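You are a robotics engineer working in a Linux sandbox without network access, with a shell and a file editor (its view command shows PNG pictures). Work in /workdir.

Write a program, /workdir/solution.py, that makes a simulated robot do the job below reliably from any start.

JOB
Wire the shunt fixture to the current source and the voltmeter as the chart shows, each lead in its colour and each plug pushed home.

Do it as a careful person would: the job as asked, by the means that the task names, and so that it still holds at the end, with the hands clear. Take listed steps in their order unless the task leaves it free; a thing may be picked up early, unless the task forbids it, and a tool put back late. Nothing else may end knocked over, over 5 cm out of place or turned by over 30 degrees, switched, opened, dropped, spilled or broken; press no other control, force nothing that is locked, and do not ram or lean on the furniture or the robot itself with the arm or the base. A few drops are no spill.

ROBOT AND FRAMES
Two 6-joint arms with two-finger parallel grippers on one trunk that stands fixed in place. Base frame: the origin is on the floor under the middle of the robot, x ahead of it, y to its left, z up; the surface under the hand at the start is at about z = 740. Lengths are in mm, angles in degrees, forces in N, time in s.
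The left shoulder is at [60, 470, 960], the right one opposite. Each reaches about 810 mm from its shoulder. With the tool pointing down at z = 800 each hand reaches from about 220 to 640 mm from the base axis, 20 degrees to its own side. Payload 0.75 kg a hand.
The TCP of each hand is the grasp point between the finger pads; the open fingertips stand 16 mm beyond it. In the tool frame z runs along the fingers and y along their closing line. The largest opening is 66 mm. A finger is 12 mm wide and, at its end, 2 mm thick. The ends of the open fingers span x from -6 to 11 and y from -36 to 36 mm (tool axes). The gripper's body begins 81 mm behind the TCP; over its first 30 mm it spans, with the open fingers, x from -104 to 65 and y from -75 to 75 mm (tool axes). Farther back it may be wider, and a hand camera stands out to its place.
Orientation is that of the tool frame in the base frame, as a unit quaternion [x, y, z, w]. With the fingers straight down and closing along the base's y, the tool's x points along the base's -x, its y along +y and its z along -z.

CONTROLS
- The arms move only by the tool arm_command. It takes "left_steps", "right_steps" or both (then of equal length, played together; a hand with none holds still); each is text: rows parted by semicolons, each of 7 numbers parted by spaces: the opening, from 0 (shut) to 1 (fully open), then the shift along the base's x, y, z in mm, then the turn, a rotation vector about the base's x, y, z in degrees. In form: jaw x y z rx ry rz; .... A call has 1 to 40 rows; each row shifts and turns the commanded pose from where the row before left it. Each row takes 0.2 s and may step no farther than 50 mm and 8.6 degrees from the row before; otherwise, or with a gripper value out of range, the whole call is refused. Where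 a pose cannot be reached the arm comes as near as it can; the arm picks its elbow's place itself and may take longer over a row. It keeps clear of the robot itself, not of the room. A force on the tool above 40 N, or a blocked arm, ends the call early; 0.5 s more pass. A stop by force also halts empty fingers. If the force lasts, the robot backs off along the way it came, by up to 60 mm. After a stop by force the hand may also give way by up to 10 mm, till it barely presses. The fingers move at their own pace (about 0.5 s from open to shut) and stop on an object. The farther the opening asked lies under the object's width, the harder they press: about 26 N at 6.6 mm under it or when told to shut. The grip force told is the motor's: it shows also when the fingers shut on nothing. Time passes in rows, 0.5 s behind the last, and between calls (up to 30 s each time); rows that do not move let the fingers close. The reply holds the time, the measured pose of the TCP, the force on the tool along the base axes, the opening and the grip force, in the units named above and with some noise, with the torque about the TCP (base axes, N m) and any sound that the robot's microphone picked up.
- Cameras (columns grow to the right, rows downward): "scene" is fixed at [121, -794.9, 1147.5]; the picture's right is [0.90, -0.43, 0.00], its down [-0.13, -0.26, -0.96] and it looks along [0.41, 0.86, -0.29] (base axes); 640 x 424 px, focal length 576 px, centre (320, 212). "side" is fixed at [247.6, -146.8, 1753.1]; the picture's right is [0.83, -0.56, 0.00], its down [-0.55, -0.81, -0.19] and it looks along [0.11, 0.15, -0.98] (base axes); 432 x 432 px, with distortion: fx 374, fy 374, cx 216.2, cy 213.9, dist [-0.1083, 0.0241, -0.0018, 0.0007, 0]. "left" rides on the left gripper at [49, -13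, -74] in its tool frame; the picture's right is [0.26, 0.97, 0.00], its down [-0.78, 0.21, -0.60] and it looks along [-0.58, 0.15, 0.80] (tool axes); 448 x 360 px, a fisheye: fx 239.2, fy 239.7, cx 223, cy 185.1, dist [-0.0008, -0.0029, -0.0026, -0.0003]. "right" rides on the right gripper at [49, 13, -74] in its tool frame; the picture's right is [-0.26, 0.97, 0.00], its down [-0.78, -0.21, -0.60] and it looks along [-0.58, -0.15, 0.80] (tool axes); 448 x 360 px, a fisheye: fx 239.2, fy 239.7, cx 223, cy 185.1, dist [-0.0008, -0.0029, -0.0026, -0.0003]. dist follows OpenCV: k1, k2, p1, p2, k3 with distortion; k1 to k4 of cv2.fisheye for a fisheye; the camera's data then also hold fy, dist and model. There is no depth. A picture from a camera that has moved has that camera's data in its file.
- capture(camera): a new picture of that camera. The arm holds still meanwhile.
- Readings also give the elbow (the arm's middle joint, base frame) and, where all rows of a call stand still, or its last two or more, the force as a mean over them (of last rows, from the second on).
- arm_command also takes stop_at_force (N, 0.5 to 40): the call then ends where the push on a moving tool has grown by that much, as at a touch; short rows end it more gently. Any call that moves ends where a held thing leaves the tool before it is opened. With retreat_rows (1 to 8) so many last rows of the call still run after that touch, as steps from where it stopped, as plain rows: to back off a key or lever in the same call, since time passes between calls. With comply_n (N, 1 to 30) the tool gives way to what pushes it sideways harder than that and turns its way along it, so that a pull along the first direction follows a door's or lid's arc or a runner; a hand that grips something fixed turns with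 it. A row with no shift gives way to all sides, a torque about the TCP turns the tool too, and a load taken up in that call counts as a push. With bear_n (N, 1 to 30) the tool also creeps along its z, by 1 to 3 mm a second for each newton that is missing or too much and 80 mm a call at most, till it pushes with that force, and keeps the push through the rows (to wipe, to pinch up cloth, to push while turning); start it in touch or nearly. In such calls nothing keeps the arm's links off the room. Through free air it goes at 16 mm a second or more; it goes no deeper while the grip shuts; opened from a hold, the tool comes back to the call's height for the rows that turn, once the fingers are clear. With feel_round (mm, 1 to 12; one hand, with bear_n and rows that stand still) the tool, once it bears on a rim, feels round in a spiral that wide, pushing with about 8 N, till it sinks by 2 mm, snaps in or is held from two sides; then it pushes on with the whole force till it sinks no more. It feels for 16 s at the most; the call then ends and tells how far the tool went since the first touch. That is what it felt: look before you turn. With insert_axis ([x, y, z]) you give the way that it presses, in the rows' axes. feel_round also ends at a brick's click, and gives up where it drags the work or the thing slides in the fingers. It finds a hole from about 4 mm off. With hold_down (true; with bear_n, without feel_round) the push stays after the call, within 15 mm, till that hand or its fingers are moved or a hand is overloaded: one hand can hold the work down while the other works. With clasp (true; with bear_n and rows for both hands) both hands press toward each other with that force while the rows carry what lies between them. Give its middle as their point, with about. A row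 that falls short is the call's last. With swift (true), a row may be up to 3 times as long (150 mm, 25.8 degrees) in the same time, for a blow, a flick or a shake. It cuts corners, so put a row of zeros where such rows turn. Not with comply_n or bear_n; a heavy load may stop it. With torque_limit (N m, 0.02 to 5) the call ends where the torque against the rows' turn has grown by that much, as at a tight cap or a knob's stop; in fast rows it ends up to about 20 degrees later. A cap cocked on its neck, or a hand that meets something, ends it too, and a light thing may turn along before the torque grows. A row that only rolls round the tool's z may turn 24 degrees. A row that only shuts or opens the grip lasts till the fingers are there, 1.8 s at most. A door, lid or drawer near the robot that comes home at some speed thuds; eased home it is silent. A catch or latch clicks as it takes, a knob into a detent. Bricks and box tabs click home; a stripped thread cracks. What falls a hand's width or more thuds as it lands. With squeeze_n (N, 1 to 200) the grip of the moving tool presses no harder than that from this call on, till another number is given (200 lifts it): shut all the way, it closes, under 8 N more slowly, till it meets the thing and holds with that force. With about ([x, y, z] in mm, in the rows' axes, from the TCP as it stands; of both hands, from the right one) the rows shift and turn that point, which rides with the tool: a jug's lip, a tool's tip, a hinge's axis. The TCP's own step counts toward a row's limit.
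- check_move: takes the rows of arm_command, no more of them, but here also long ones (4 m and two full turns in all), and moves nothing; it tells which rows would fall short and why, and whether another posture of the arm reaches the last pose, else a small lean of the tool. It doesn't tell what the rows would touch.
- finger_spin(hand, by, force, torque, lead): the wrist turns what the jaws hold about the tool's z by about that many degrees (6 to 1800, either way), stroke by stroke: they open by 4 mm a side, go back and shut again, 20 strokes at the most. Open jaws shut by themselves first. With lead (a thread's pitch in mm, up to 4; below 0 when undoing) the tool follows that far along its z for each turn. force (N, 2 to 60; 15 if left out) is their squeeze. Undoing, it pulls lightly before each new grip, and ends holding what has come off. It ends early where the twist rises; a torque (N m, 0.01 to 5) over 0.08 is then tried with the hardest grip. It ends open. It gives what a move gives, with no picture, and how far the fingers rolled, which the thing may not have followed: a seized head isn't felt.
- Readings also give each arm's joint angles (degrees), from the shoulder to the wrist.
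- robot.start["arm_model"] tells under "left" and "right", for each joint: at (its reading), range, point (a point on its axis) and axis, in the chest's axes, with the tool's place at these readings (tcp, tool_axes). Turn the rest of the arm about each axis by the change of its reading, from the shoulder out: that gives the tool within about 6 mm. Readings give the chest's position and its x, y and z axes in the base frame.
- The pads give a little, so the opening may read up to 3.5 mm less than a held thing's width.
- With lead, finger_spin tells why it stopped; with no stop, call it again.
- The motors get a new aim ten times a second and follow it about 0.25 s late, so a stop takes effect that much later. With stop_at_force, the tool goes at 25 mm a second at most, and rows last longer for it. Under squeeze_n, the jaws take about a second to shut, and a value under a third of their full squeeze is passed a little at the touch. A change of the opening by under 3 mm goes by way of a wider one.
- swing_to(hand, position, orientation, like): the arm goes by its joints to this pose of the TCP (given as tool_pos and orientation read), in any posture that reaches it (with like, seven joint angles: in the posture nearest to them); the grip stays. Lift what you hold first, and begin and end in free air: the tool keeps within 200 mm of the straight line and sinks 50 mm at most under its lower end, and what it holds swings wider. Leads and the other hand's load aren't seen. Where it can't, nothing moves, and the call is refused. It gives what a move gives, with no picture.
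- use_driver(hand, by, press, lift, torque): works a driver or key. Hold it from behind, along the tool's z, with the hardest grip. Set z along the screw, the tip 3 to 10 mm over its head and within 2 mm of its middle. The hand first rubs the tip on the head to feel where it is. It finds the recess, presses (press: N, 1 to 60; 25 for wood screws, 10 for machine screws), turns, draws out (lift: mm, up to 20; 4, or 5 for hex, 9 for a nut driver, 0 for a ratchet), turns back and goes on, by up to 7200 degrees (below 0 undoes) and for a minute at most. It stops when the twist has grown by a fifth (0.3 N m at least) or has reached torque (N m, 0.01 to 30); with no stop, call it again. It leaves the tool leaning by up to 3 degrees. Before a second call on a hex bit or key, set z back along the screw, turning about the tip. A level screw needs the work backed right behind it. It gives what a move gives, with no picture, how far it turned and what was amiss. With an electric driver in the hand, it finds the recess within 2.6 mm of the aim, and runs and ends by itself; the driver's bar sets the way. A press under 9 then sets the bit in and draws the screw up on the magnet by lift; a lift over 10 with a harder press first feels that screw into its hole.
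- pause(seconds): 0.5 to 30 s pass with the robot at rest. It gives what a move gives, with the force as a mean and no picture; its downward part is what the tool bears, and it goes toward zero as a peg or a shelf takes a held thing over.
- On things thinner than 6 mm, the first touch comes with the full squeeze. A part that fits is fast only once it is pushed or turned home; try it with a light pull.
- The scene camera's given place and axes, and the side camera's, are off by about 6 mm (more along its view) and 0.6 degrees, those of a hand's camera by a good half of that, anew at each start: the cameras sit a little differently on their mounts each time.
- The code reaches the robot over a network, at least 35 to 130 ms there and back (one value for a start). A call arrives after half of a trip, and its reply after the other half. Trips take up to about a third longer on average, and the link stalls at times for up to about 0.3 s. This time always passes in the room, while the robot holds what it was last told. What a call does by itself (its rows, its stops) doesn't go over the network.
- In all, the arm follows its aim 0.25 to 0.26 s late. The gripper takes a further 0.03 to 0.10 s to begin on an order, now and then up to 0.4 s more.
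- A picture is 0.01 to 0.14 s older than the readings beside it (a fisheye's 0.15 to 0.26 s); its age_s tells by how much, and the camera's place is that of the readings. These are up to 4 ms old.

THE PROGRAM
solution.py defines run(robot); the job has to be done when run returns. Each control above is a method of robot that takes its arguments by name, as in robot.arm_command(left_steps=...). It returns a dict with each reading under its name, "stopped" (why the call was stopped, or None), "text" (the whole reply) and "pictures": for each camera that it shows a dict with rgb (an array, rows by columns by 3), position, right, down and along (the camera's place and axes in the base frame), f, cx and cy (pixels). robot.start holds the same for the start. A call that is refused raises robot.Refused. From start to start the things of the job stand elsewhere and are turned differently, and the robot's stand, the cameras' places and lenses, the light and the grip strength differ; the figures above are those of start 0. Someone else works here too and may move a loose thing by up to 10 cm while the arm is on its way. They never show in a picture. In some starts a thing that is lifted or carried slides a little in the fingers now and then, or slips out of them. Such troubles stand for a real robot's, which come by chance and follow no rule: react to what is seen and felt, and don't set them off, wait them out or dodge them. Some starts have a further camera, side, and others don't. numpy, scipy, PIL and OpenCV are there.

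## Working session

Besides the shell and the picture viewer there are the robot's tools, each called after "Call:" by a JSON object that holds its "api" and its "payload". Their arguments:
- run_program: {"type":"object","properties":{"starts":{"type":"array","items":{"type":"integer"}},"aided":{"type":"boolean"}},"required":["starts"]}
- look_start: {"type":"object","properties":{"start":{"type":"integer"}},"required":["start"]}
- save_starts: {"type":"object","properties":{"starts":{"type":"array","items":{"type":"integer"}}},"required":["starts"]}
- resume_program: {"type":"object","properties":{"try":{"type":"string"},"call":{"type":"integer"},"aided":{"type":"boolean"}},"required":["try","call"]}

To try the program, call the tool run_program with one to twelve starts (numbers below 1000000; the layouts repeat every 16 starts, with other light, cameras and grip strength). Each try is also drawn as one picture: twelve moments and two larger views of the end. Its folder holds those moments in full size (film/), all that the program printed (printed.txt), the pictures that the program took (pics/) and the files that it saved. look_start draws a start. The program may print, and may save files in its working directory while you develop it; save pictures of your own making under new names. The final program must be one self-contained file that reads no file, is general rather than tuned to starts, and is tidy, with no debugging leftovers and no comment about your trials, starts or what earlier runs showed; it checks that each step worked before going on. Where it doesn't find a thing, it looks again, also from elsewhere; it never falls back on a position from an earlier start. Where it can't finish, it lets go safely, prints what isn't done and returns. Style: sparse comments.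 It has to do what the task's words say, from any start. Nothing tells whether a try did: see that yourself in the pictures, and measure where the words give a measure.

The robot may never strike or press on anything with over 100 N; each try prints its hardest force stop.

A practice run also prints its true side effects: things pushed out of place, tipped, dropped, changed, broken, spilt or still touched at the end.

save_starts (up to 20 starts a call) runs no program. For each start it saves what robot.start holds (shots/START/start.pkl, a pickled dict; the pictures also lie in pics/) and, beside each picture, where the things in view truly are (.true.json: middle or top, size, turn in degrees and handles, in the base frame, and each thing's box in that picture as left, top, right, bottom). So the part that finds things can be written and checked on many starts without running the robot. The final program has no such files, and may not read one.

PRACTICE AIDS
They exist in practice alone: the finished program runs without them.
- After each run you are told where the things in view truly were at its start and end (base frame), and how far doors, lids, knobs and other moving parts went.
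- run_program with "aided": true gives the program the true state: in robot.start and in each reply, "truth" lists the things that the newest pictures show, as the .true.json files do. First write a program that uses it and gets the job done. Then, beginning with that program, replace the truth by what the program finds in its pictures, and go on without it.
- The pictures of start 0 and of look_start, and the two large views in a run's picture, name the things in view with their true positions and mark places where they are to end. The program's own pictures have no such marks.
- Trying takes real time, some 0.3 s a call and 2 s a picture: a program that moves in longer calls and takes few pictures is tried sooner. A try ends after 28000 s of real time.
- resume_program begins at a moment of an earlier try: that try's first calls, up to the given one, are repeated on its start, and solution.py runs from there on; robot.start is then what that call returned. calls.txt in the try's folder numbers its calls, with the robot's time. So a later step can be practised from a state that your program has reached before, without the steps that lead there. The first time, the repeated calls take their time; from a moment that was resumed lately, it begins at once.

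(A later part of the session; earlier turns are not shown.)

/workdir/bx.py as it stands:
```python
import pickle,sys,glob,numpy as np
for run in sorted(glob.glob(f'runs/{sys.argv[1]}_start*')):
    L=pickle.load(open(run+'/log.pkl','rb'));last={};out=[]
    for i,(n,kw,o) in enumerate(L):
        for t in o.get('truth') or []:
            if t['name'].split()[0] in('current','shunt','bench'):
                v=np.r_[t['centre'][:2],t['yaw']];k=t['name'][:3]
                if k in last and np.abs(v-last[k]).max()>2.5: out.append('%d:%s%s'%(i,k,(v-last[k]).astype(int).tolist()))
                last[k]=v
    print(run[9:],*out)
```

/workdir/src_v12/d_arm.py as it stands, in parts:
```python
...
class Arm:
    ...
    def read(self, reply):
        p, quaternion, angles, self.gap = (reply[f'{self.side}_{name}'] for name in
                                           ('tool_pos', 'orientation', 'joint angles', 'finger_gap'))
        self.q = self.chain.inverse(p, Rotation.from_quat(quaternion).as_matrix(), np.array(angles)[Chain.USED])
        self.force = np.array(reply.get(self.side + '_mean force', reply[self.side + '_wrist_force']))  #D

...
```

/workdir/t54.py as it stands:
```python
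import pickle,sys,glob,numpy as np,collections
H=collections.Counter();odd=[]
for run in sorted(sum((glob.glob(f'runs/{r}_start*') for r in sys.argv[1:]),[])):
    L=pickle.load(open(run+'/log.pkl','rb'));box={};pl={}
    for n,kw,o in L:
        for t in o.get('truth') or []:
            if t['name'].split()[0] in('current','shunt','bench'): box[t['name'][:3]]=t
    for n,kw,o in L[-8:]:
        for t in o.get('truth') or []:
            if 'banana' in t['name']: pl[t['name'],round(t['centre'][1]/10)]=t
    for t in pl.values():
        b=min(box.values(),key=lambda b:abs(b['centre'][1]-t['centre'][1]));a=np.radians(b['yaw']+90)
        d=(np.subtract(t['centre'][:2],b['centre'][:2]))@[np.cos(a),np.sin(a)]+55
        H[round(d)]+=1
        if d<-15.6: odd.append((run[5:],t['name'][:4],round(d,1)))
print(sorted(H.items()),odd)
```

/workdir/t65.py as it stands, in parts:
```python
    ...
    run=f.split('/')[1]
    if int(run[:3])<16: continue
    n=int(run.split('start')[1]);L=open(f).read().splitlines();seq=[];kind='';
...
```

Call:
{"api": "run_program", "payload": {"starts": [3042,8,3021,3,3028,4002,4007,4008,4012,4014,4006,4010], "aided": true}}

```text
start 3042: the program ran to its end; ended at 1126 s after 683 calls; force stops 0; side effects: none; picture: runs/029_start3042/film.png
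truly, at the start (base frame, mm): red patch lead middle [286.0, -66.0, 743.0]; red banana plug middle [403.0, -57.0, 746.0], turned -97.0 degrees; red banana plug middle [397.0, -104.0, 746.0], turned -97.0 degrees; black patch lead middle [318.0, 150.0, 743.0]; black banana plug middle [422.0, 210.0, 746.0], turned -67.0 degrees; black banana plug middle [432.0, 165.0, 746.0], turned -70.0 degrees; yellow patch lead middle [269.0, -153.0, 743.0]; yellow banana plug middle [385.0, -170.0, 746.0], turned -110.0 degrees; yellow banana plug middle [368.0, -215.0, 746.0], turned -110.0 degrees; blue patch lead middle [300.0, 63.0, 745.0]; blue banana plug middle [421.0, 71.0, 746.0], turned 97.0 degrees; blue banana plug middle [403.0, 43.0, 747.0], turned 70.0 degrees; current source middle [553.0, 145.0, 787.0], turned -90.0 degrees; brass thumb nut middle [365.0, 287.0, 750.0], turned -90.0 degrees; shunt fixture middle [553.0, -10.0, 797.0], turned -90.0 degrees; brass thumb nut middle [420.0, 287.0, 750.0], turned -90.0 degrees
truly, at the end (base frame, mm): red patch lead middle [383.0, 56.0, 753.0]; red banana plug middle [484.0, 107.0, 776.0], turned -90.0 degrees; red banana plug middle [488.0, 50.0, 776.0], turned -92.0 degrees; black patch lead middle [383.0, 40.0, 760.0]; black banana plug middle [484.0, 145.0, 776.0], turned -90.0 degrees; black banana plug middle [485.0, -64.0, 776.0], turned -92.0 degrees; yellow patch lead middle [372.0, -49.0, 759.0]; yellow banana plug middle [487.0, 12.0, 776.0], turned -92.0 degrees; yellow banana plug middle [476.0, -126.0, 776.0], turned -93.0 degrees; blue patch lead middle [434.0, -42.0, 764.0]; blue banana plug middle [486.0, -26.0, 776.0], turned 89.0 degrees; blue banana plug middle [474.0, -164.0, 776.0],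 turned 86.0 degrees; brass thumb nut middle [365.0, 287.0, 750.0], turned -90.0 degrees; steel pillar middle [380.0, 340.0, 752.0], turned -90.0 degrees; brass thumb nut middle [420.0, 287.0, 750.0], turned -90.0 degrees; steel pillar middle [430.0, 340.0, 752.0], turned -90.0 degrees
Trying again: socket C is not where it was
Trying again: the pin does not enter socket A
All eight plugs are home.

start 8: the program ran to its end; ended at 900 s after 544 calls; force stops 0; side effects: none; picture: runs/029_start8/film.png
truly, at the start (base frame, mm): red patch lead middle [298.0, -66.0, 743.0]; red banana plug middle [410.0, -30.0, 746.0], turned -83.0 degrees; red banana plug middle [416.0, -77.0, 746.0], turned -84.0 degrees; black patch lead middle [294.0, 213.0, 743.0]; black banana plug middle [410.0, 172.0, 746.0], turned -114.0 degrees; black banana plug middle [377.0, 142.0, 746.0], turned -118.0 degrees; yellow patch lead middle [303.0, -143.0, 743.0]; yellow banana plug middle [421.0, -148.0, 746.0], turned -106.0 degrees; yellow banana plug middle [407.0, -194.0, 746.0], turned -106.0 degrees; blue patch lead middle [328.0, 95.0, 743.0]; blue banana plug middle [443.0, 76.0, 746.0], turned -110.0 degrees; blue banana plug middle [428.0, 30.0, 746.0], turned -113.0 degrees; brass thumb nut middle [365.0, 287.0, 750.0], turned -90.0 degrees; brass thumb nut middle [420.0, 287.0, 750.0], turned -90.0 degrees; current source middle [553.0, 145.0, 787.0], turned -90.0 degrees; steel pillar middle [380.0, 340.0, 752.0], turned -90.0 degrees
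truly, at the end (base frame, mm): red patch lead middle [373.0, 74.0, 756.0]; red banana plug middle [484.0, 107.0, 776.0], turned -90.0 degrees; red banana plug middle [484.0, 47.0, 776.0], turned -90.0 degrees; black patch lead middle [383.0, 36.0, 759.0]; black banana plug middle [484.0, 145.0, 775.0], turned -90.0 degrees; black banana plug middle [484.0, -67.0, 776.0], turned -90.0 degrees; yellow patch lead middle [371.0, -62.0, 757.0]; yellow banana plug middle [484.0, 9.0, 776.0], turned -90.0 degrees; yellow banana plug middle [477.0, -136.0, 776.0], turned -88.0 degrees; blue patch lead middle [372.0, -98.0, 759.0]; blue banana plug middle [484.0, -29.0, 776.0], turned -90.0 degrees; blue banana plug middle [478.0, -174.0, 776.0], turned -88.0 degrees; brass thumb nut middle [365.0, 287.0, 750.0], turned -90.0 degrees; steel pillar middle [380.0, 340.0, 752.0], turned -90.0 degrees; brass thumb nut middle [420.0, 287.0, 750.0], turned -90.0 degrees; steel pillar middle [430.0, 340.0, 752.0], turned -90.0 degrees
Trying again: the fingers did not close on the lead alone
All eight plugs are home.

start 3021: the program ran to its end; ended at 879 s after 535 calls; force stops 0; side effects: none; picture: runs/029_start3021/film.png
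truly, at the start (base frame, mm): red patch lead middle [290.0, -36.0, 743.0]; red banana plug middle [408.0, -29.0, 746.0], turned -98.0 degrees; red banana plug middle [401.0, -77.0, 746.0], turned -98.0 degrees; black patch lead middle [267.0, 152.0, 743.0]; black banana plug middle [379.0, 188.0, 746.0], turned -84.0 degrees; black banana plug middle [384.0, 140.0, 746.0], turned -84.0 degrees; yellow patch lead middle [288.0, -137.0, 743.0]; yellow banana plug middle [401.0, -169.0, 746.0], turned -118.0 degrees; yellow banana plug middle [378.0, -211.0, 746.0], turned -118.0 degrees; blue patch lead middle [263.0, 54.0, 743.0]; blue banana plug middle [381.0, 56.0, 746.0], turned -101.0 degrees; blue banana plug middle [372.0, 9.0, 746.0], turned -101.0 degrees; brass thumb nut middle [365.0, 287.0, 750.0], turned -90.0 degrees; bench voltmeter middle [565.0, -167.0, 787.0], turned -91.0 degrees; brass thumb nut middle [420.0, 287.0, 750.0], turned -90.0 degrees; shunt fixture middle [553.0, -10.0, 797.0], turned -90.0 degrees
truly, at the end (base frame, mm): red patch lead middle [371.0, 75.0, 757.0]; red banana plug middle [484.0, 107.0, 776.0], turned -90.0 degrees; red banana plug middle [485.0, 48.0, 776.0], turned -90.0 degrees; black patch lead middle [383.0, 38.0, 762.0]; black banana plug middle [484.0, 145.0, 776.0], turned -90.0 degrees; black banana plug middle [485.0, -66.0, 776.0], turned -90.0 degrees; yellow patch lead middle [380.0, -60.0, 762.0]; yellow banana plug middle [485.0, 10.0, 776.0], turned -90.0 degrees; yellow banana plug middle [496.0, -127.0, 776.0], turned -91.0 degrees; blue patch lead middle [380.0, -99.0, 758.0]; blue banana plug middle [485.0, -28.0, 776.0], turned -90.0 degrees; blue banana plug middle [496.0, -165.0, 776.0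], turned -92.0 degrees; brass thumb nut middle [365.0, 287.0, 750.0], turned -90.0 degrees; steel pillar middle [380.0, 340.0, 752.0], turned -90.0 degrees; brass thumb nut middle [420.0, 287.0, 750.0], turned -90.0 degrees; red test board middle [310.0, 410.0, 748.0], turned -94.0 degrees
All eight plugs are home.

start 3: the program ran to its end; ended at 830 s after 498 calls; force stops 0; side effects: none; picture: runs/029_start3/film.png
truly, at the start (base frame, mm): red patch lead middle [294.0, -80.0, 743.0]; red banana plug middle [402.0, -34.0, 746.0], turned -79.0 degrees; red banana plug middle [412.0, -81.0, 746.0], turned -79.0 degrees; black patch lead middle [284.0, 187.0, 743.0]; black banana plug middle [401.0, 181.0, 746.0], turned -105.0 degrees; black banana plug middle [389.0, 134.0, 746.0], turned -105.0 degrees; yellow patch lead middle [328.0, -200.0, 743.0]; yellow banana plug middle [445.0, -184.0, 746.0], turned -94.0 degrees; yellow banana plug middle [441.0, -232.0, 746.0], turned -94.0 degrees; blue patch lead middle [290.0, 80.0, 743.0]; blue banana plug middle [406.0, 60.0, 746.0], turned -112.0 degrees; blue banana plug middle [388.0, 15.0, 746.0], turned -112.0 degrees; brass thumb nut middle [365.0, 287.0, 750.0], turned -90.0 degrees; brass thumb nut middle [420.0, 287.0, 750.0], turned -90.0 degrees; bench voltmeter middle [553.0, -165.0, 787.0], turned -90.0 degrees; steel pillar middle [380.0, 340.0, 752.0], turned -90.0 degrees
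truly, at the end (base frame, mm): red patch lead middle [370.0, 79.0, 758.0]; red banana plug middle [483.0, 114.0, 776.0], turned -90.0 degrees; red banana plug middle [484.0, 46.0, 776.0], turned -89.0 degrees; black patch lead middle [384.0, 41.0, 764.0]; black banana plug middle [483.0, 152.0, 776.0], turned -91.0 degrees; black banana plug middle [485.0, -68.0, 776.0], turned -90.0 degrees; yellow patch lead middle [374.0, -58.0, 758.0]; yellow banana plug middle [485.0, 8.0, 776.0], turned -89.0 degrees; yellow banana plug middle [484.0, -127.0, 776.0], turned -90.0 degrees; blue patch lead middle [374.0, -97.0, 760.0]; blue banana plug middle [485.0, -30.0, 776.0], turned -89.0 degrees; blue banana plug middle [484.0, -165.0, 776.0], turned -90.0 degrees; brass thumb nut middle [365.0, 287.0, 750.0], turned -90.0 degrees; steel pillar middle [380.0, 340.0, 752.0], turned -90.0 degrees; brass thumb nut middle [420.0, 287.0, 750.0], turned -90.0 degrees; red test board middle [310.0, 410.0, 748.0], turned -94.0 degrees
All eight plugs are home.

start 3028: the program ran to its end; ended at 1117 s after 661 calls; force stops 0; side effects: none; picture: runs/029_start3028/film.png
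truly, at the start (base frame, mm): red patch lead middle [332.0, -68.0, 744.0]; red banana plug middle [448.0, -90.0, 746.0], turned -115.0 degrees; red banana plug middle [430.0, -131.0, 746.0], turned -113.0 degrees; black patch lead middle [314.0, 103.0, 743.0]; black banana plug middle [429.0, 126.0, 746.0], turned -91.0 degrees; black banana plug middle [428.0, 78.0, 746.0], turned -91.0 degrees; yellow patch lead middle [287.0, -204.0, 743.0]; yellow banana plug middle [404.0, -214.0, 746.0], turned -107.0 degrees; yellow banana plug middle [391.0, -260.0, 746.0], turned -107.0 degrees; blue patch lead middle [281.0, -70.0, 743.0]; blue banana plug middle [369.0, 8.0, 747.0], turned -62.0 degrees; blue banana plug middle [397.0, -38.0, 746.0], turned -64.0 degrees; current source middle [540.0, 97.0, 787.0], turned -88.0 degrees; brass thumb nut middle [365.0, 237.0, 750.0], turned -90.0 degrees; brass thumb nut middle [420.0, 237.0, 750.0], turned -90.0 degrees; shunt fixture middle [553.0, -60.0, 797.0], turned -90.0 degrees
truly, at the end (base frame, mm): red patch lead middle [439.0, -43.0, 770.0]; red banana plug middle [472.0, 56.0, 776.0], turned -86.0 degrees; red banana plug middle [486.0, -2.0, 776.0], turned -91.0 degrees; black patch lead middle [378.0, -15.0, 759.0]; black banana plug middle [471.0, 95.0, 776.0], turned -88.0 degrees; black banana plug middle [485.0, -116.0, 776.0], turned -90.0 degrees; yellow patch lead middle [375.0, -109.0, 756.0]; yellow banana plug middle [485.0, -40.0, 776.0], turned -90.0 degrees; yellow banana plug middle [484.0, -177.0, 776.0], turned -90.0 degrees; blue patch lead middle [444.0, -132.0, 768.0]; blue banana plug middle [485.0, -78.0, 776.0], turned -91.0 degrees; blue banana plug middle [484.0, -215.0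, 776.0], turned -91.0 degrees; brass thumb nut middle [365.0, 237.0, 750.0], turned -90.0 degrees; steel pillar middle [380.0, 290.0, 752.0], turned -90.0 degrees; red test board middle [310.0, 360.0, 748.0], turned -94.0 degrees; brass thumb nut middle [420.0, 237.0, 750.0], turned -90.0 degrees
Trying again: the blue plug cannot be made out in the hand
Trying again: the blue plug is not where it was, or out of reach
All eight plugs are home.

start 4002: the program ran to its end; ended at 918 s after 564 calls; force stops 0; side effects: none; picture: runs/029_start4002/film.png
truly, at the start (base frame, mm): red patch lead middle [286.0, -66.0, 743.0]; red banana plug middle [403.0, -57.0, 746.0], turned -97.0 degrees; red banana plug middle [397.0, -104.0, 746.0], turned -97.0 degrees; black patch lead middle [318.0, 150.0, 743.0]; black banana plug middle [422.0, 210.0, 746.0], turned -67.0 degrees; black banana plug middle [432.0, 165.0, 746.0], turned -70.0 degrees; yellow patch lead middle [269.0, -153.0, 743.0]; yellow banana plug middle [385.0, -170.0, 746.0], turned -110.0 degrees; yellow banana plug middle [368.0, -215.0, 746.0], turned -110.0 degrees; blue patch lead middle [300.0, 63.0, 745.0]; blue banana plug middle [421.0, 71.0, 746.0], turned 97.0 degrees; blue banana plug middle [403.0, 43.0, 747.0], turned 70.0 degrees; current source middle [553.0, 145.0, 787.0], turned -90.0 degrees; brass thumb nut middle [365.0, 287.0, 750.0], turned -90.0 degrees; brass thumb nut middle [420.0, 287.0, 750.0], turned -90.0 degrees; bench voltmeter middle [543.0, -168.0, 787.0], turned -93.0 degrees
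truly, at the end (base frame, mm): red patch lead middle [390.0, 41.0, 754.0]; red banana plug middle [484.0, 107.0, 776.0], turned -90.0 degrees; red banana plug middle [488.0, 50.0, 776.0], turned -91.0 degrees; black patch lead middle [383.0, 41.0, 760.0]; black banana plug middle [484.0, 145.0, 776.0], turned -90.0 degrees; black banana plug middle [485.0, -64.0, 776.0], turned -92.0 degrees; yellow patch lead middle [372.0, -49.0, 759.0]; yellow banana plug middle [487.0, 12.0, 776.0], turned -91.0 degrees; yellow banana plug middle [477.0, -125.0, 776.0], turned -93.0 degrees; blue patch lead middle [447.0, -36.0, 772.0]; blue banana plug middle [485.0, -26.0, 776.0], turned 88.0 degrees; blue banana plug middle [474.0, -163.0, 776.0], turned 86.0 degrees; brass thumb nut middle [365.0, 287.0, 750.0], turned -90.0 degrees; steel pillar middle [380.0, 340.0, 752.0], turned -90.0 degrees; brass thumb nut middle [420.0, 287.0, 750.0], turned -90.0 degrees; steel pillar middle [430.0, 340.0, 752.0], turned -90.0 degrees
All eight plugs are home.

start 4007: the program ran to its end; ended at 984 s after 593 calls; force stops 0; side effects: none; picture: runs/029_start4007/film.png
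truly, at the start (base frame, mm): red patch lead middle [324.0, -110.0, 743.0]; red banana plug middle [434.0, -69.0, 746.0], turned -81.0 degrees; red banana plug middle [442.0, -116.0, 746.0], turned -81.0 degrees; black patch lead middle [270.0, 154.0, 743.0]; black banana plug middle [377.0, 202.0, 746.0], turned -78.0 degrees; black banana plug middle [387.0, 155.0, 746.0], turned -78.0 degrees; yellow patch lead middle [363.0, -211.0, 743.0]; yellow banana plug middle [467.0, -156.0, 746.0], turned -74.0 degrees; yellow banana plug middle [480.0, -202.0, 746.0], turned -74.0 degrees; blue patch lead middle [302.0, 42.0, 743.0]; blue banana plug middle [419.0, 30.0, 746.0], turned -108.0 degrees; blue banana plug middle [404.0, -16.0, 746.0], turned -108.0 degrees; brass thumb nut middle [365.0, 287.0, 750.0], turned -90.0 degrees; current source middle [537.0, 150.0, 787.0], turned -87.0 degrees; brass thumb nut middle [420.0, 287.0, 750.0], turned -90.0 degrees; steel pillar middle [380.0, 340.0, 752.0], turned -90.0 degrees
truly, at the end (base frame, mm): red patch lead middle [364.0, 70.0, 759.0]; red banana plug middle [471.0, 108.0, 776.0], turned -87.0 degrees; red banana plug middle [484.0, 47.0, 776.0], turned -90.0 degrees; black patch lead middle [376.0, 33.0, 759.0]; black banana plug middle [468.0, 146.0, 776.0], turned -86.0 degrees; black banana plug middle [484.0, -67.0, 776.0], turned -90.0 degrees; yellow patch lead middle [395.0, -83.0, 758.0]; yellow banana plug middle [484.0, 9.0, 776.0], turned -89.0 degrees; yellow banana plug middle [516.0, -133.0, 776.0], turned -89.0 degrees; blue patch lead middle [392.0, -98.0, 759.0]; blue banana plug middle [484.0, -29.0, 776.0], turned -90.0 degrees; blue banana plug middle [516.0, -171.0, 776.0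], turned -89.0 degrees; brass thumb nut middle [365.0, 287.0, 750.0], turned -90.0 degrees; steel pillar middle [380.0, 340.0, 752.0], turned -90.0 degrees; brass thumb nut middle [420.0, 287.0, 750.0], turned -90.0 degrees; red test board middle [310.0, 410.0, 748.0], turned -94.0 degrees
Trying again: something lies in the way of the fingers
Trying again: the fingers did not close on the lead alone
All eight plugs are home.

start 4008: the program ran to its end; ended at 846 s after 512 calls; force stops 0; side effects: none; picture: runs/029_start4008/film.png
truly, at the start (base frame, mm): red patch lead middle [298.0, -66.0, 743.0]; red banana plug middle [410.0, -30.0, 746.0], turned -83.0 degrees; red banana plug middle [416.0, -77.0, 746.0], turned -84.0 degrees; black patch lead middle [294.0, 213.0, 743.0]; black banana plug middle [410.0, 172.0, 746.0], turned -114.0 degrees; black banana plug middle [377.0, 142.0, 746.0], turned -118.0 degrees; yellow patch lead middle [303.0, -143.0, 743.0]; yellow banana plug middle [421.0, -148.0, 746.0], turned -106.0 degrees; yellow banana plug middle [407.0, -194.0, 746.0], turned -106.0 degrees; blue patch lead middle [328.0, 95.0, 743.0]; blue banana plug middle [443.0, 76.0, 746.0], turned -110.0 degrees; blue banana plug middle [428.0, 30.0, 746.0], turned -113.0 degrees; bench voltmeter middle [547.0, -171.0, 787.0], turned -87.0 degrees; brass thumb nut middle [365.0, 287.0, 750.0], turned -90.0 degrees; brass thumb nut middle [420.0, 287.0, 750.0], turned -90.0 degrees; current source middle [553.0, 145.0, 787.0], turned -90.0 degrees
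truly, at the end (base frame, mm): red patch lead middle [387.0, 70.0, 761.0]; red banana plug middle [484.0, 107.0, 776.0], turned -90.0 degrees; red banana plug middle [484.0, 46.0, 776.0], turned -89.0 degrees; black patch lead middle [383.0, 39.0, 770.0]; black banana plug middle [484.0, 145.0, 776.0], turned -90.0 degrees; black banana plug middle [486.0, -68.0, 776.0], turned -90.0 degrees; yellow patch lead middle [371.0, -61.0, 761.0]; yellow banana plug middle [485.0, 8.0, 776.0], turned -89.0 degrees; yellow banana plug middle [476.0, -137.0, 776.0], turned -87.0 degrees; blue patch lead middle [403.0, -54.0, 759.0]; blue banana plug middle [485.0, -31.0, 776.0], turned -88.0 degrees; blue banana plug middle [478.0, -174.0, 776.0], turned -88.0 degrees; brass thumb nut middle [365.0, 287.0, 750.0], turned -90.0 degrees; steel pillar middle [380.0, 340.0, 752.0], turned -90.0 degrees; brass thumb nut middle [420.0, 287.0, 750.0], turned -90.0 degrees; steel pillar middle [430.0, 340.0, 752.0], turned -90.0 degrees
All eight plugs are home.

start 4012: the program ran to its end; ended at 927 s after 565 calls; force stops 0; side effects: none; picture: runs/029_start4012/film.png
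truly, at the start (base frame, mm): red patch lead middle [292.0, -50.0, 743.0]; red banana plug middle [409.0, -48.0, 746.0], turned -101.0 degrees; red banana plug middle [400.0, -95.0, 746.0], turned -101.0 degrees; black patch lead middle [315.0, 126.0, 743.0]; black banana plug middle [408.0, 200.0, 746.0], turned -63.0 degrees; black banana plug middle [428.0, 156.0, 746.0], turned -64.0 degrees; yellow patch lead middle [249.0, -176.0, 743.0]; yellow banana plug middle [363.0, -147.0, 746.0], turned -88.0 degrees; yellow banana plug middle [365.0, -195.0, 746.0], turned -88.0 degrees; blue patch lead middle [314.0, 3.0, 746.0]; blue banana plug middle [416.0, 52.0, 746.0], turned 120.0 degrees; blue banana plug middle [425.0, 26.0, 747.0], turned 99.0 degrees; brass thumb nut middle [365.0, 287.0, 750.0], turned -90.0 degrees; brass thumb nut middle [420.0, 287.0, 750.0], turned -90.0 degrees; current source middle [553.0, 145.0, 787.0], turned -90.0 degrees; steel pillar middle [380.0, 340.0, 752.0], turned -90.0 degrees
truly, at the end (base frame, mm): red patch lead middle [406.0, 17.0, 760.0]; red banana plug middle [484.0, 107.0, 776.0], turned -89.0 degrees; red banana plug middle [484.0, 47.0, 776.0], turned -90.0 degrees; black patch lead middle [383.0, 36.0, 760.0]; black banana plug middle [484.0, 145.0, 776.0], turned -90.0 degrees; black banana plug middle [484.0, -67.0, 776.0], turned -90.0 degrees; yellow patch lead middle [381.0, -63.0, 762.0]; yellow banana plug middle [484.0, 9.0, 776.0], turned -90.0 degrees; yellow banana plug middle [498.0, -132.0, 776.0], turned -89.0 degrees; blue patch lead middle [403.0, -87.0, 760.0]; blue banana plug middle [484.0, -29.0, 776.0], turned 90.0 degrees; blue banana plug middle [498.0, -170.0, 776.0], turned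 90.0 degrees; brass thumb nut middle [365.0, 287.0, 750.0], turned -90.0 degrees; steel pillar middle [380.0, 340.0, 752.0], turned -90.0 degrees; brass thumb nut middle [420.0, 287.0, 750.0], turned -90.0 degrees; red test board middle [310.0, 410.0, 748.0], turned -94.0 degrees
All eight plugs are home.

start 4014: the program ran to its end; ended at 867 s after 516 calls; force stops 0; side effects: none; picture: runs/029_start4014/film.png
truly, at the start (base frame, mm): red patch lead middle [285.0, -148.0, 743.0]; red banana plug middle [388.0, -92.0, 746.0], turned -73.0 degrees; red banana plug middle [402.0, -138.0, 746.0], turned -73.0 degrees; black patch lead middle [266.0, 88.0, 743.0]; black banana plug middle [370.0, 143.0, 746.0], turned -74.0 degrees; black banana plug middle [383.0, 96.0, 746.0], turned -74.0 degrees; yellow patch lead middle [283.0, -225.0, 743.0]; yellow banana plug middle [398.0, -203.0, 746.0], turned -91.0 degrees; yellow banana plug middle [397.0, -251.0, 746.0], turned -91.0 degrees; blue patch lead middle [328.0, 8.0, 743.0]; blue banana plug middle [446.0, 15.0, 746.0], turned -99.0 degrees; blue banana plug middle [439.0, -33.0, 746.0], turned -99.0 degrees; brass thumb nut middle [365.0, 237.0, 750.0], turned -90.0 degrees; bench voltmeter middle [558.0, -220.0, 787.0], turned -95.0 degrees; brass thumb nut middle [420.0, 237.0, 750.0], turned -90.0 degrees; current source middle [553.0, 95.0, 787.0], turned -90.0 degrees
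truly, at the end (base frame, mm): red patch lead middle [397.0, -25.0, 759.0]; red banana plug middle [484.0, 57.0, 776.0], turned -89.0 degrees; red banana plug middle [485.0, -2.0, 776.0], turned -90.0 degrees; black patch lead middle [383.0, -13.0, 761.0]; black banana plug middle [484.0, 95.0, 776.0], turned -89.0 degrees; black banana plug middle [484.0, -116.0, 776.0], turned -91.0 degrees; yellow patch lead middle [378.0, -106.0, 759.0]; yellow banana plug middle [485.0, -40.0, 776.0], turned -91.0 degrees; yellow banana plug middle [493.0, -176.0, 776.0], turned -95.0 degrees; blue patch lead middle [407.0, -135.0, 760.0]; blue banana plug middle [484.0, -78.0, 776.0], turned -90.0 degrees; blue banana plug middle [489.0, -214.0, 776.0], turned -95.0 degrees; brass thumb nut middle [365.0, 237.0, 750.0], turned -90.0 degrees; steel pillar middle [380.0, 290.0, 752.0], turned -90.0 degrees; red test board middle [310.0, 360.0, 748.0], turned -94.0 degrees; brass thumb nut middle [420.0, 237.0, 750.0], turned -90.0 degrees
All eight plugs are home.

start 4006: the program ran to its end; ended at 774 s after 473 calls; force stops 0; side effects: none; picture: runs/029_start4006/film.png
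truly, at the start (base frame, mm): red patch lead middle [261.0, -40.0, 743.0]; red banana plug middle [375.0, -11.0, 746.0], turned -88.0 degrees; red banana plug middle [377.0, -59.0, 746.0], turned -88.0 degrees; black patch lead middle [225.0, 128.0, 742.0]; black banana plug middle [341.0, 146.0, 746.0], turned -93.0 degrees; black banana plug middle [339.0, 99.0, 746.0], turned -93.0 degrees; yellow patch lead middle [291.0, -146.0, 743.0]; yellow banana plug middle [405.0, -175.0, 746.0], turned -116.0 degrees; yellow banana plug middle [384.0, -218.0, 746.0], turned -116.0 degrees; blue patch lead middle [313.0, 65.0, 743.0]; blue banana plug middle [429.0, 90.0, 746.0], turned -91.0 degrees; blue banana plug middle [428.0, 42.0, 746.0], turned -91.0 degrees; brass thumb nut middle [365.0, 287.0, 750.0], turned -90.0 degrees; brass thumb nut middle [420.0, 287.0, 750.0], turned -90.0 degrees; bench voltmeter middle [553.0, -165.0, 787.0], turned -90.0 degrees; steel pillar middle [380.0, 340.0, 752.0], turned -90.0 degrees
truly, at the end (base frame, mm): red patch lead middle [377.0, 51.0, 758.0]; red banana plug middle [484.0, 107.0, 776.0], turned -90.0 degrees; red banana plug middle [484.0, 47.0, 776.0], turned -89.0 degrees; black patch lead middle [387.0, 45.0, 761.0]; black banana plug middle [484.0, 145.0, 776.0], turned -90.0 degrees; black banana plug middle [484.0, -67.0, 776.0], turned -90.0 degrees; yellow patch lead middle [374.0, -56.0, 762.0]; yellow banana plug middle [484.0, 9.0, 776.0], turned -90.0 degrees; yellow banana plug middle [485.0, -126.0, 776.0], turned -90.0 degrees; blue patch lead middle [385.0, -62.0, 760.0]; blue banana plug middle [484.0, -29.0, 776.0], turned -91.0 degrees; blue banana plug middle [484.0, -163.0, 776.0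], turned -92.0 degrees; brass thumb nut middle [365.0, 287.0, 750.0], turned -90.0 degrees; steel pillar middle [380.0, 340.0, 752.0], turned -90.0 degrees; brass thumb nut middle [420.0, 287.0, 750.0], turned -90.0 degrees; steel pillar middle [430.0, 340.0, 752.0], turned -90.0 degrees
All eight plugs are home.

start 4010: the program ran to its end; ended at 855 s after 531 calls; force stops 0; side effects: none; picture: runs/029_start4010/film.png
truly, at the start (base frame, mm): red patch lead middle [315.0, -49.0, 743.0]; red banana plug middle [431.0, -22.0, 746.0], turned -82.0 degrees; red banana plug middle [430.0, -69.0, 746.0], turned -93.0 degrees; black patch lead middle [289.0, 221.0, 743.0]; black banana plug middle [396.0, 172.0, 746.0], turned -126.0 degrees; black banana plug middle [368.0, 133.0, 746.0], turned -126.0 degrees; yellow patch lead middle [315.0, -125.0, 744.0]; yellow banana plug middle [428.0, -162.0, 746.0], turned -114.0 degrees; yellow banana plug middle [403.0, -199.0, 746.0], turned -118.0 degrees; blue patch lead middle [279.0, 2.0, 744.0]; blue banana plug middle [380.0, 64.0, 746.0], turned -69.0 degrees; blue banana plug middle [395.0, 19.0, 746.0], turned -74.0 degrees; bench voltmeter middle [553.0, -165.0, 787.0], turned -90.0 degrees; shunt fixture middle [553.0, -10.0, 797.0], turned -90.0 degrees; brass thumb nut middle [365.0, 287.0, 750.0], turned -90.0 degrees; current source middle [534.0, 150.0, 787.0], turned -88.0 degrees
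truly, at the end (base frame, mm): red patch lead middle [367.0, 58.0, 789.0]; red banana plug middle [466.0, 110.0, 776.0], turned -88.0 degrees; red banana plug middle [484.0, 46.0, 776.0], turned -89.0 degrees; black patch lead middle [376.0, 33.0, 760.0]; black banana plug middle [465.0, 148.0, 776.0], turned -89.0 degrees; black banana plug middle [486.0, -68.0, 776.0], turned -89.0 degrees; yellow patch lead middle [374.0, -58.0, 758.0]; yellow banana plug middle [485.0, 8.0, 776.0], turned -89.0 degrees; yellow banana plug middle [484.0, -127.0, 776.0], turned -90.0 degrees; blue patch lead middle [374.0, -97.0, 759.0]; blue banana plug middle [485.0, -30.0, 776.0], turned -89.0 degrees; blue banana plug middle [484.0, -165.0, 776.0], turned -90.0 degrees; brass thumb nut middle [365.0, 287.0, 750.0], turned -90.0 degrees; steel pillar middle [380.0, 340.0, 752.0], turned -90.0 degrees; brass thumb nut middle [420.0, 287.0, 750.0], turned -90.0 degrees; steel pillar middle [430.0, 340.0, 752.0], turned -90.0 degrees
Trying again: the fingers did not close on the lead alone
All eight plugs are home.
```

```bash
cd /workdir && python3 t54.py 029; python3 bx.py 029 | tr '\n' ';'; echo; sed "s/if int(run\[:3\])<16: continue/if run[:3]!='029': continue/" t65.py > /tmp/t65b.py; python3 /tmp/t65b.py | head -40; grep -c RESEAT runs/029*/out.txt | tr '\n' ' '
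```

```text
[(-15, 8), (-14, 82), (-13, 6)] []
start3;start3021;start3028;start3042;start4002;start4006;start4007;start4008;start4010;start4012;start4014;start8;
('A', 'l', '') [(-12.5, 1), (9.5, 6), (11.0, 1)]
('A', 'r', '') [(-12.5, 1), (9.5, 3)]
('B', 'r', '') [(-12.5, 2), (9.5, 5), (11.0, 5)]
('C', 'l', '') [(-12.5, 1)]
('C', 'r', '') [(7.5, 1), (9.5, 7), (11.0, 3)]
('COM', 'r', '') [(7.5, 1), (9.5, 11)]
('D', 'r', '') [(-12.5, 2), (9.5, 6), (11.0, 2), (12.5, 2)]
('MINUS', 'l', '') [(9.5, 10), (11.0, 1), (12.5, 1)]
('PLUS', 'l', '') [(9.5, 12)]
('VOLTS', 'r', '') [(9.5, 12)]
029_start3 L3 D r  418 F12.5 [-14.    0.   -0.1] yaw 0 tilt 90 SNAP
029_start3021 L13 B r  435 F12.5 [-17.   -1.    0.9] yaw 2 tilt 88
029_start3021 L13 B r re 456 F11 [-14.    0.   -0.1] yaw 0 tilt 90 SNAP
029_start3028 L4 A r  173 F12.5 [-17.   -0.2   0.9] yaw 1 tilt 88
029_start3028 L4 A r re 189 F9.5 [-15.    0.8  -0.1] yaw 0 tilt 89 SNAP
029_start3028 L4 D r  557 F12.5 [-16.    1.    0.9] yaw -1 tilt 89
029_start3028 L4 D r re 571 F7.5 [-15.    1.   -0.1] yaw 0 tilt 89 SNAP
029_start3042 L2 A l  375 F12.5 [-15.   -0.4   0.9] yaw 0 tilt 87
029_start3042 L2 A l re 391 F9.5 [-14.   -0.4  -0.1] yaw 0 tilt 89 SNAP
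029_start3042 L2 D r  481 F12.5 [-18.   -0.6  -1.1] yaw 1 tilt 91
029_start3042 L2 D r re 497 F9.5 [-15.   -0.5  -1.1] yaw 1 tilt 91 SNAP
029_start4002 L2 B r  435 F12.5 [-17.7  -0.5  -0.1] yaw 1 tilt 90
029_start4002 L2 B r re 460 F14 [-16.7  -1.5  -1.1] yaw 2 tilt 92
029_start4002 L2 B r re 478 F9.5 [-13.7  -0.4  -1.1] yaw 1 tilt 92 SNAP
029_start4010 L10 D r  440 F12.5 [-15.    0.2  -0.1] yaw 0 tilt 90 SNAP
029_start4012 L12 C l  215 F12.5 [-18.   -1.   -1.1] yaw 2 tilt 93
029_start4012 L12 C l re 236 F9.5 [-15.    0.   -0.1] yaw 0 tilt 90 SNAP
029_start8 L8 MINUS l  513 F12.5 [-15.    0.   -2.1] yaw -1 tilt 94 SNAP
('VOLTS', 'r', '') [(2, [9.5, 9.5]), (3, [9.5]), (4, [9.5]), (6, [9.5]), (7, [9.5]), (8, [9.5, 9.5]), (10, [9.5]), (12, [9.5]), (13, [9.5]), (14, [9.5])]
('COM', 'r', '') [(2, [9.5, 9.5]), (3, [9.5]), (4, [9.5]), (6, [9.5]), (7, [9.5]), (8, [9.5, 9.5]), (10, [9.5]), (12, [7.5]), (13, [9.5]), (14, [9.5])]
('PLUS', 'l', '') [(2, [9.5, 9.5]), (3, [9.5]), (4, [9.5]), (6, [9.5]), (7, [9.5]), (8, [9.5, 9.5]), (10, [9.5]), (12, [9.5]), (13, [9.5]), (14, [9.5])]
runs/029_start3/out.txt:0 runs/029_start3021/out.txt:1 runs/029_start3028/out.txt:2 runs/029_start3042/out.txt:2 runs/029_start4002/out.txt:2 runs/029_start4006/out.txt:0 runs/029_start4007/out.txt:0 runs/029_start4008/out.txt:0 runs/029_start4010/out.txt:0 runs/029_start4012/out.txt:1 runs/029_start4014/out.txt:0 runs/029_start8/out.txt:0 
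```

View /workdir/runs/029_start4010/film.png

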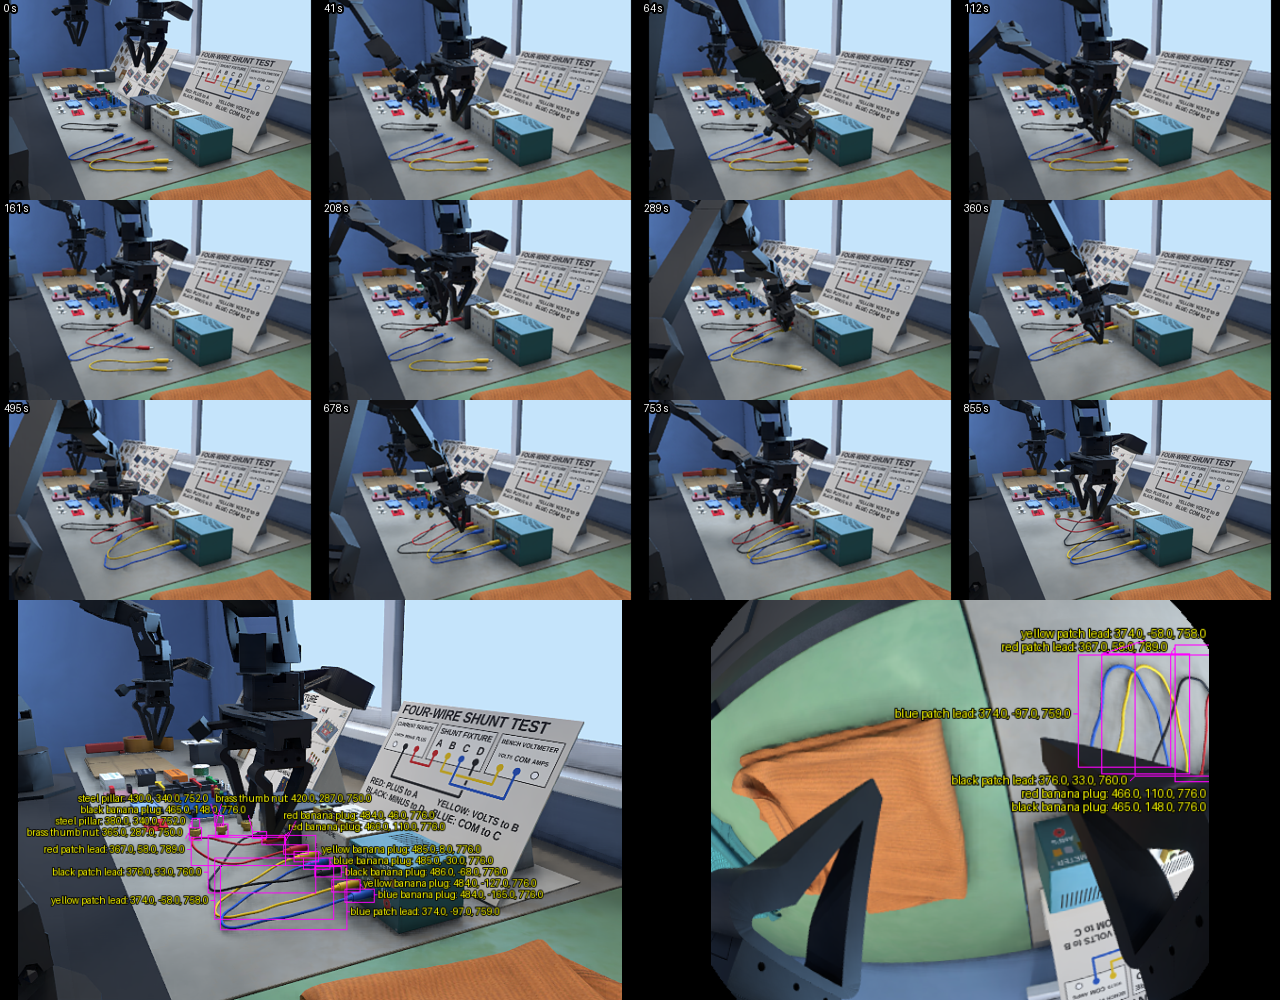

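```bash
cd /workdir && cat > t71.py <<'E'
import glob,re,collections,numpy as np
S=collections.defaultdict(list)
for f in sorted(glob.glob('runs/0??_start*/out.txt')):
    run=f.split('/')[1]
    if int(run[:3])<16 or run[:3] in('027','028'): continue
    seq=[];kind=''
    def flush():
        global seq
        if len(seq)>3 and not kind: S[name,side,run[:3]>='029' and name in('VOLTS','PLUS')].append((run,roll,seq))
        seq=[]
    for l in open(f).read().splitlines():
        if m:=re.match(r'(\d+) ===== (\w+).* (\w+)$',l): flush();name=m[2];side=m[3][0];kind=''
        if m:=re.match(r'(\d+) RESEAT (\w+)',l): flush();kind='re'
        if m:=re.match(r'\d+ approach 4 roll (\S+)',l): roll=float(m[1])
        if 'REDO' in l: flush()
        if m:=re.match(r'(\d+) push (\S+) (\S+) \[(.*?)\] T \[(.*?)\] yaw (\S+) tilt (\S+) box \[(.*?)\]',l):
            seq.append(np.r_[float(m[3]),np.array(m[4].split(),float),np.array(m[5].split(),float),float(m[6]),float(m[7])-90,np.array(m[8].split(','),float),'snap' in l])
    flush()
np.set_printoptions(precision=1,suppress=True,linewidth=200)
for k in sorted(S):
    for tag,test in(('easy',lambda s:s[-1][-1] and s[-1][0]<10),('11  ',lambda s:s[-1][-1] and s[-1][0]==11),('hard',lambda s:s[-1][0]>12)):
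        a=[(r,np.array(s)) for _,r,s in S[k] if test(s)]
        if not a: continue
        print(k,tag,len(a),'roll %.0f'%np.mean([r for r,s in a]),'at4.5 yaw,tilt',np.mean([s[1,7:9] for r,s in a],0),'at7.5',np.mean([s[2,7:9] for r,s in a],0),'at9.5',np.mean([s[3,7:9] for r,s in a],0),'end',np.mean([s[-1,7:9] for r,s in a],0),'hand dy,dz',np.mean([s[-1,2:4]-s[1,2:4] for r,s in a],0),'box',np.mean([s[-1,9:11]-s[0,9:11] for r,s in a],0))
E
python3 t71.py
```

```text
('A', 'l', False) easy 29 roll 2 at4.5 yaw,tilt [0.1 0. ] at7.5 [0.8 0.1] at9.5 [0.5 0.4] end [0.5 0.4] hand dy,dz [-0.2 -0.2] box [0. 0.]
('A', 'l', False) 11   2 roll 0 at4.5 yaw,tilt [0.  1.5] at7.5 [0.5 1.5] at9.5 [0.5 1.5] end [0.5 2. ] hand dy,dz [-0.1  0.1] box [0. 0.]
('A', 'l', False) hard 1 roll 0 at4.5 yaw,tilt [ 0. -3.] at7.5 [ 0. -3.] at9.5 [ 0. -3.] end [ 0. -3.] hand dy,dz [ 3.5 -0.3] box [2. 1.]
('A', 'r', False) easy 19 roll 14 at4.5 yaw,tilt [ 0.  -0.3] at7.5 [-0.7 -0.2] at9.5 [-0.5  0.2] end [-0.5  0.2] hand dy,dz [ 0.2 -0.5] box [0. 0.]
('A', 'r', False) 11   9 roll 17 at4.5 yaw,tilt [-0.4 -0.7] at7.5 [-0.8 -0.4] at9.5 [-0.6 -0.1] end [-0.1  0. ] hand dy,dz [ 0.7 -0.4] box [0.1 0. ]
('A', 'r', False) hard 8 roll 14 at4.5 yaw,tilt [-0.2 -1.8] at7.5 [-0.4 -1.5] at9.5 [-0.2 -1.5] end [ 0.8 -1.6] hand dy,dz [ 1.6 -0.1] box [0.8 0.4]
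('B', 'l', False) easy 1 roll 0 at4.5 yaw,tilt [1. 0.] at7.5 [1. 0.] at9.5 [1. 0.] end [1. 0.] hand dy,dz [-0.3 -0.3] box [0. 0.]
('B', 'r', False) easy 42 roll 6 at4.5 yaw,tilt [ 0.1 -0.5] at7.5 [-0.5 -0.5] at9.5 [-0.4 -0.2] end [-0.4 -0.2] hand dy,dz [ 0.1 -0.2] box [0. 0.]
('B', 'r', False) 11   25 roll 6 at4.5 yaw,tilt [ 0. -1.] at7.5 [-0.1 -1. ] at9.5 [-0.2 -0.8] end [ 0.  -0.6] hand dy,dz [ 0.5 -0.2] box [0. 0.]
('B', 'r', False) hard 4 roll 8 at4.5 yaw,tilt [ 0.2 -1.8] at7.5 [ 0.2 -1.8] at9.5 [-0.5 -1.8] end [ 0.5 -1.5] hand dy,dz [ 0.8 -0.3] box [0.2 0.2]
('C', 'l', False) easy 6 roll -9 at4.5 yaw,tilt [0.5 0.3] at7.5 [0.8 0.5] at9.5 [0.3 0.7] end [0.3 0.7] hand dy,dz [-0.1 -0. ] box [0. 0.]
('C', 'l', False) 11   1 roll -12 at4.5 yaw,tilt [-1.  1.] at7.5 [0. 2.] at9.5 [0. 3.] end [-1.  3.] hand dy,dz [-0.6 -0.5] box [0. 0.]
('C', 'l', False) hard 2 roll -11 at4.5 yaw,tilt [0. 2.] at7.5 [1.  3.5] at9.5 [1.  4.5] end [0.5 5.5] hand dy,dz [-1.9 -2.3] box [0.5 0. ]
('C', 'r', False) easy 46 roll 0 at4.5 yaw,tilt [-0.1  0.6] at7.5 [-0.8  0.5] at9.5 [-0.5  0.7] end [-0.5  0.7] hand dy,dz [ 0.3 -0.1] box [0. 0.]
('C', 'r', False) 11   10 roll 0 at4.5 yaw,tilt [0.  0.1] at7.5 [-0.2 -0.1] at9.5 [-0.4  0. ] end [0. 0.] hand dy,dz [0.4 0.1] box [0. 0.]
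('C', 'r', False) hard 2 roll 0 at4.5 yaw,tilt [1. 0.] at7.5 [1.5 0.5] at9.5 [1.5 0.5] end [1.5 0.5] hand dy,dz [ 1.4 -0.5] box [0. 0.]
('COM', 'r', False) easy 62 roll 0 at4.5 yaw,tilt [0.  0.9] at7.5 [-0.3  1. ] at9.5 [-0.3  1.1] end [-0.3  1.1] hand dy,dz [ 0.2 -0.2] box [0. 0.]
('COM', 'r', False) 11   3 roll 0 at4.5 yaw,tilt [0.3 1.3] at7.5 [0.  1.3] at9.5 [-0.7  1.3] end [0.  1.7] hand dy,dz [ 0.2 -0.1] box [0. 0.]
('COM', 'r', False) hard 3 roll 0 at4.5 yaw,tilt [0.  3.3] at7.5 [0. 5.] at9.5 [-0.3  6.3] end [0.3 6.3] hand dy,dz [ 1.  -1.9] box [1. 0.]
('D', 'r', False) easy 35 roll 0 at4.5 yaw,tilt [-0.2  0.7] at7.5 [-0.7  0.6] at9.5 [-0.5  0.7] end [-0.5  0.7] hand dy,dz [ 0.  -0.1] box [0. 0.]
('D', 'r', False) 11   23 roll 0 at4.5 yaw,tilt [-0.3  0.2] at7.5 [-0.6  0.2] at9.5 [-0.7  0.1] end [-0.6  0.1] hand dy,dz [0.2 0. ] box [ 0.2 -0. ]
('D', 'r', False) hard 14 roll -0 at4.5 yaw,tilt [-0.4 -0.4] at7.5 [-0.4 -0.5] at9.5 [-0.6 -0.5] end [-0.7 -0.9] hand dy,dz [0.  0.2] box [ 0.6 -0.1]
('MINUS', 'l', False) easy 60 roll 0 at4.5 yaw,tilt [-0.3  0.3] at7.5 [0.  0.2] at9.5 [-0.1  0.4] end [-0.1  0.4] hand dy,dz [-0.2 -0.1] box [0. 0.]
('MINUS', 'l', False) 11   9 roll 0 at4.5 yaw,tilt [-0.2 -0.4] at7.5 [ 0.3 -0.7] at9.5 [ 0.1 -0.6] end [ 0.2 -0.4] hand dy,dz [-0.2 -0. ] box [0. 0.]
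('MINUS', 'l', False) hard 3 roll 0 at4.5 yaw,tilt [-0.7  2.7] at7.5 [-0.3  3. ] at9.5 [0.  3.7] end [-0.3  3. ] hand dy,dz [ 0.1 -0.3] box [0. 0.]
('PLUS', 'l', False) easy 53 roll 0 at4.5 yaw,tilt [-0.2 -0.1] at7.5 [ 0.2 -0. ] at9.5 [-0.   0.1] end [-0.   0.1] hand dy,dz [-0.2 -0.2] box [0. 0.]
('PLUS', 'l', False) 11   6 roll 0 at4.5 yaw,tilt [-0.2 -2. ] at7.5 [ 0.  -1.7] at9.5 [ 0.3 -1.7] end [ 0.  -1.7] hand dy,dz [-0.1 -0.4] box [0. 0.]
('PLUS', 'l', False) hard 2 roll 0 at4.5 yaw,tilt [0.  3.5] at7.5 [0.  4.5] at9.5 [0. 5.] end [-0.5  4.5] hand dy,dz [-1.1 -0.4] box [1. 0.]
('PLUS', 'l', True) easy 12 roll 0 at4.5 yaw,tilt [-0.3 -0.7] at7.5 [-0.5 -0.8] at9.5 [-0.6 -0.6] end [-0.6 -0.6] hand dy,dz [ 0.1 -0.2] box [0. 0.]
('VOLTS', 'r', False) easy 50 roll 1 at4.5 yaw,tilt [-0.  -0.3] at7.5 [-0.3 -0.5] at9.5 [-0.1 -0.3] end [-0.1 -0.3] hand dy,dz [ 0.2 -0.2] box [0. 0.]
('VOLTS', 'r', False) 11   5 roll 1 at4.5 yaw,tilt [ 0.2 -1.8] at7.5 [ 0.2 -1.8] at9.5 [-0.2 -1.8] end [ 0.4 -1.8] hand dy,dz [ 0.5 -0.3] box [0.4 0. ]
('VOLTS', 'r', False) hard 4 roll 0 at4.5 yaw,tilt [ 0.2 -0.2] at7.5 [ 0.  -0.5] at9.5 [0.2 0. ] end [ 1.5 -0.8] hand dy,dz [1.5 0.3] box [1.8 0. ]
('VOLTS', 'r', True) easy 12 roll 2 at4.5 yaw,tilt [ 0.  -0.4] at7.5 [-0.1 -0.4] at9.5 [ 0.2 -0.2] end [ 0.2 -0.2] hand dy,dz [ 0.2 -0.2] box [0. 0.]
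```

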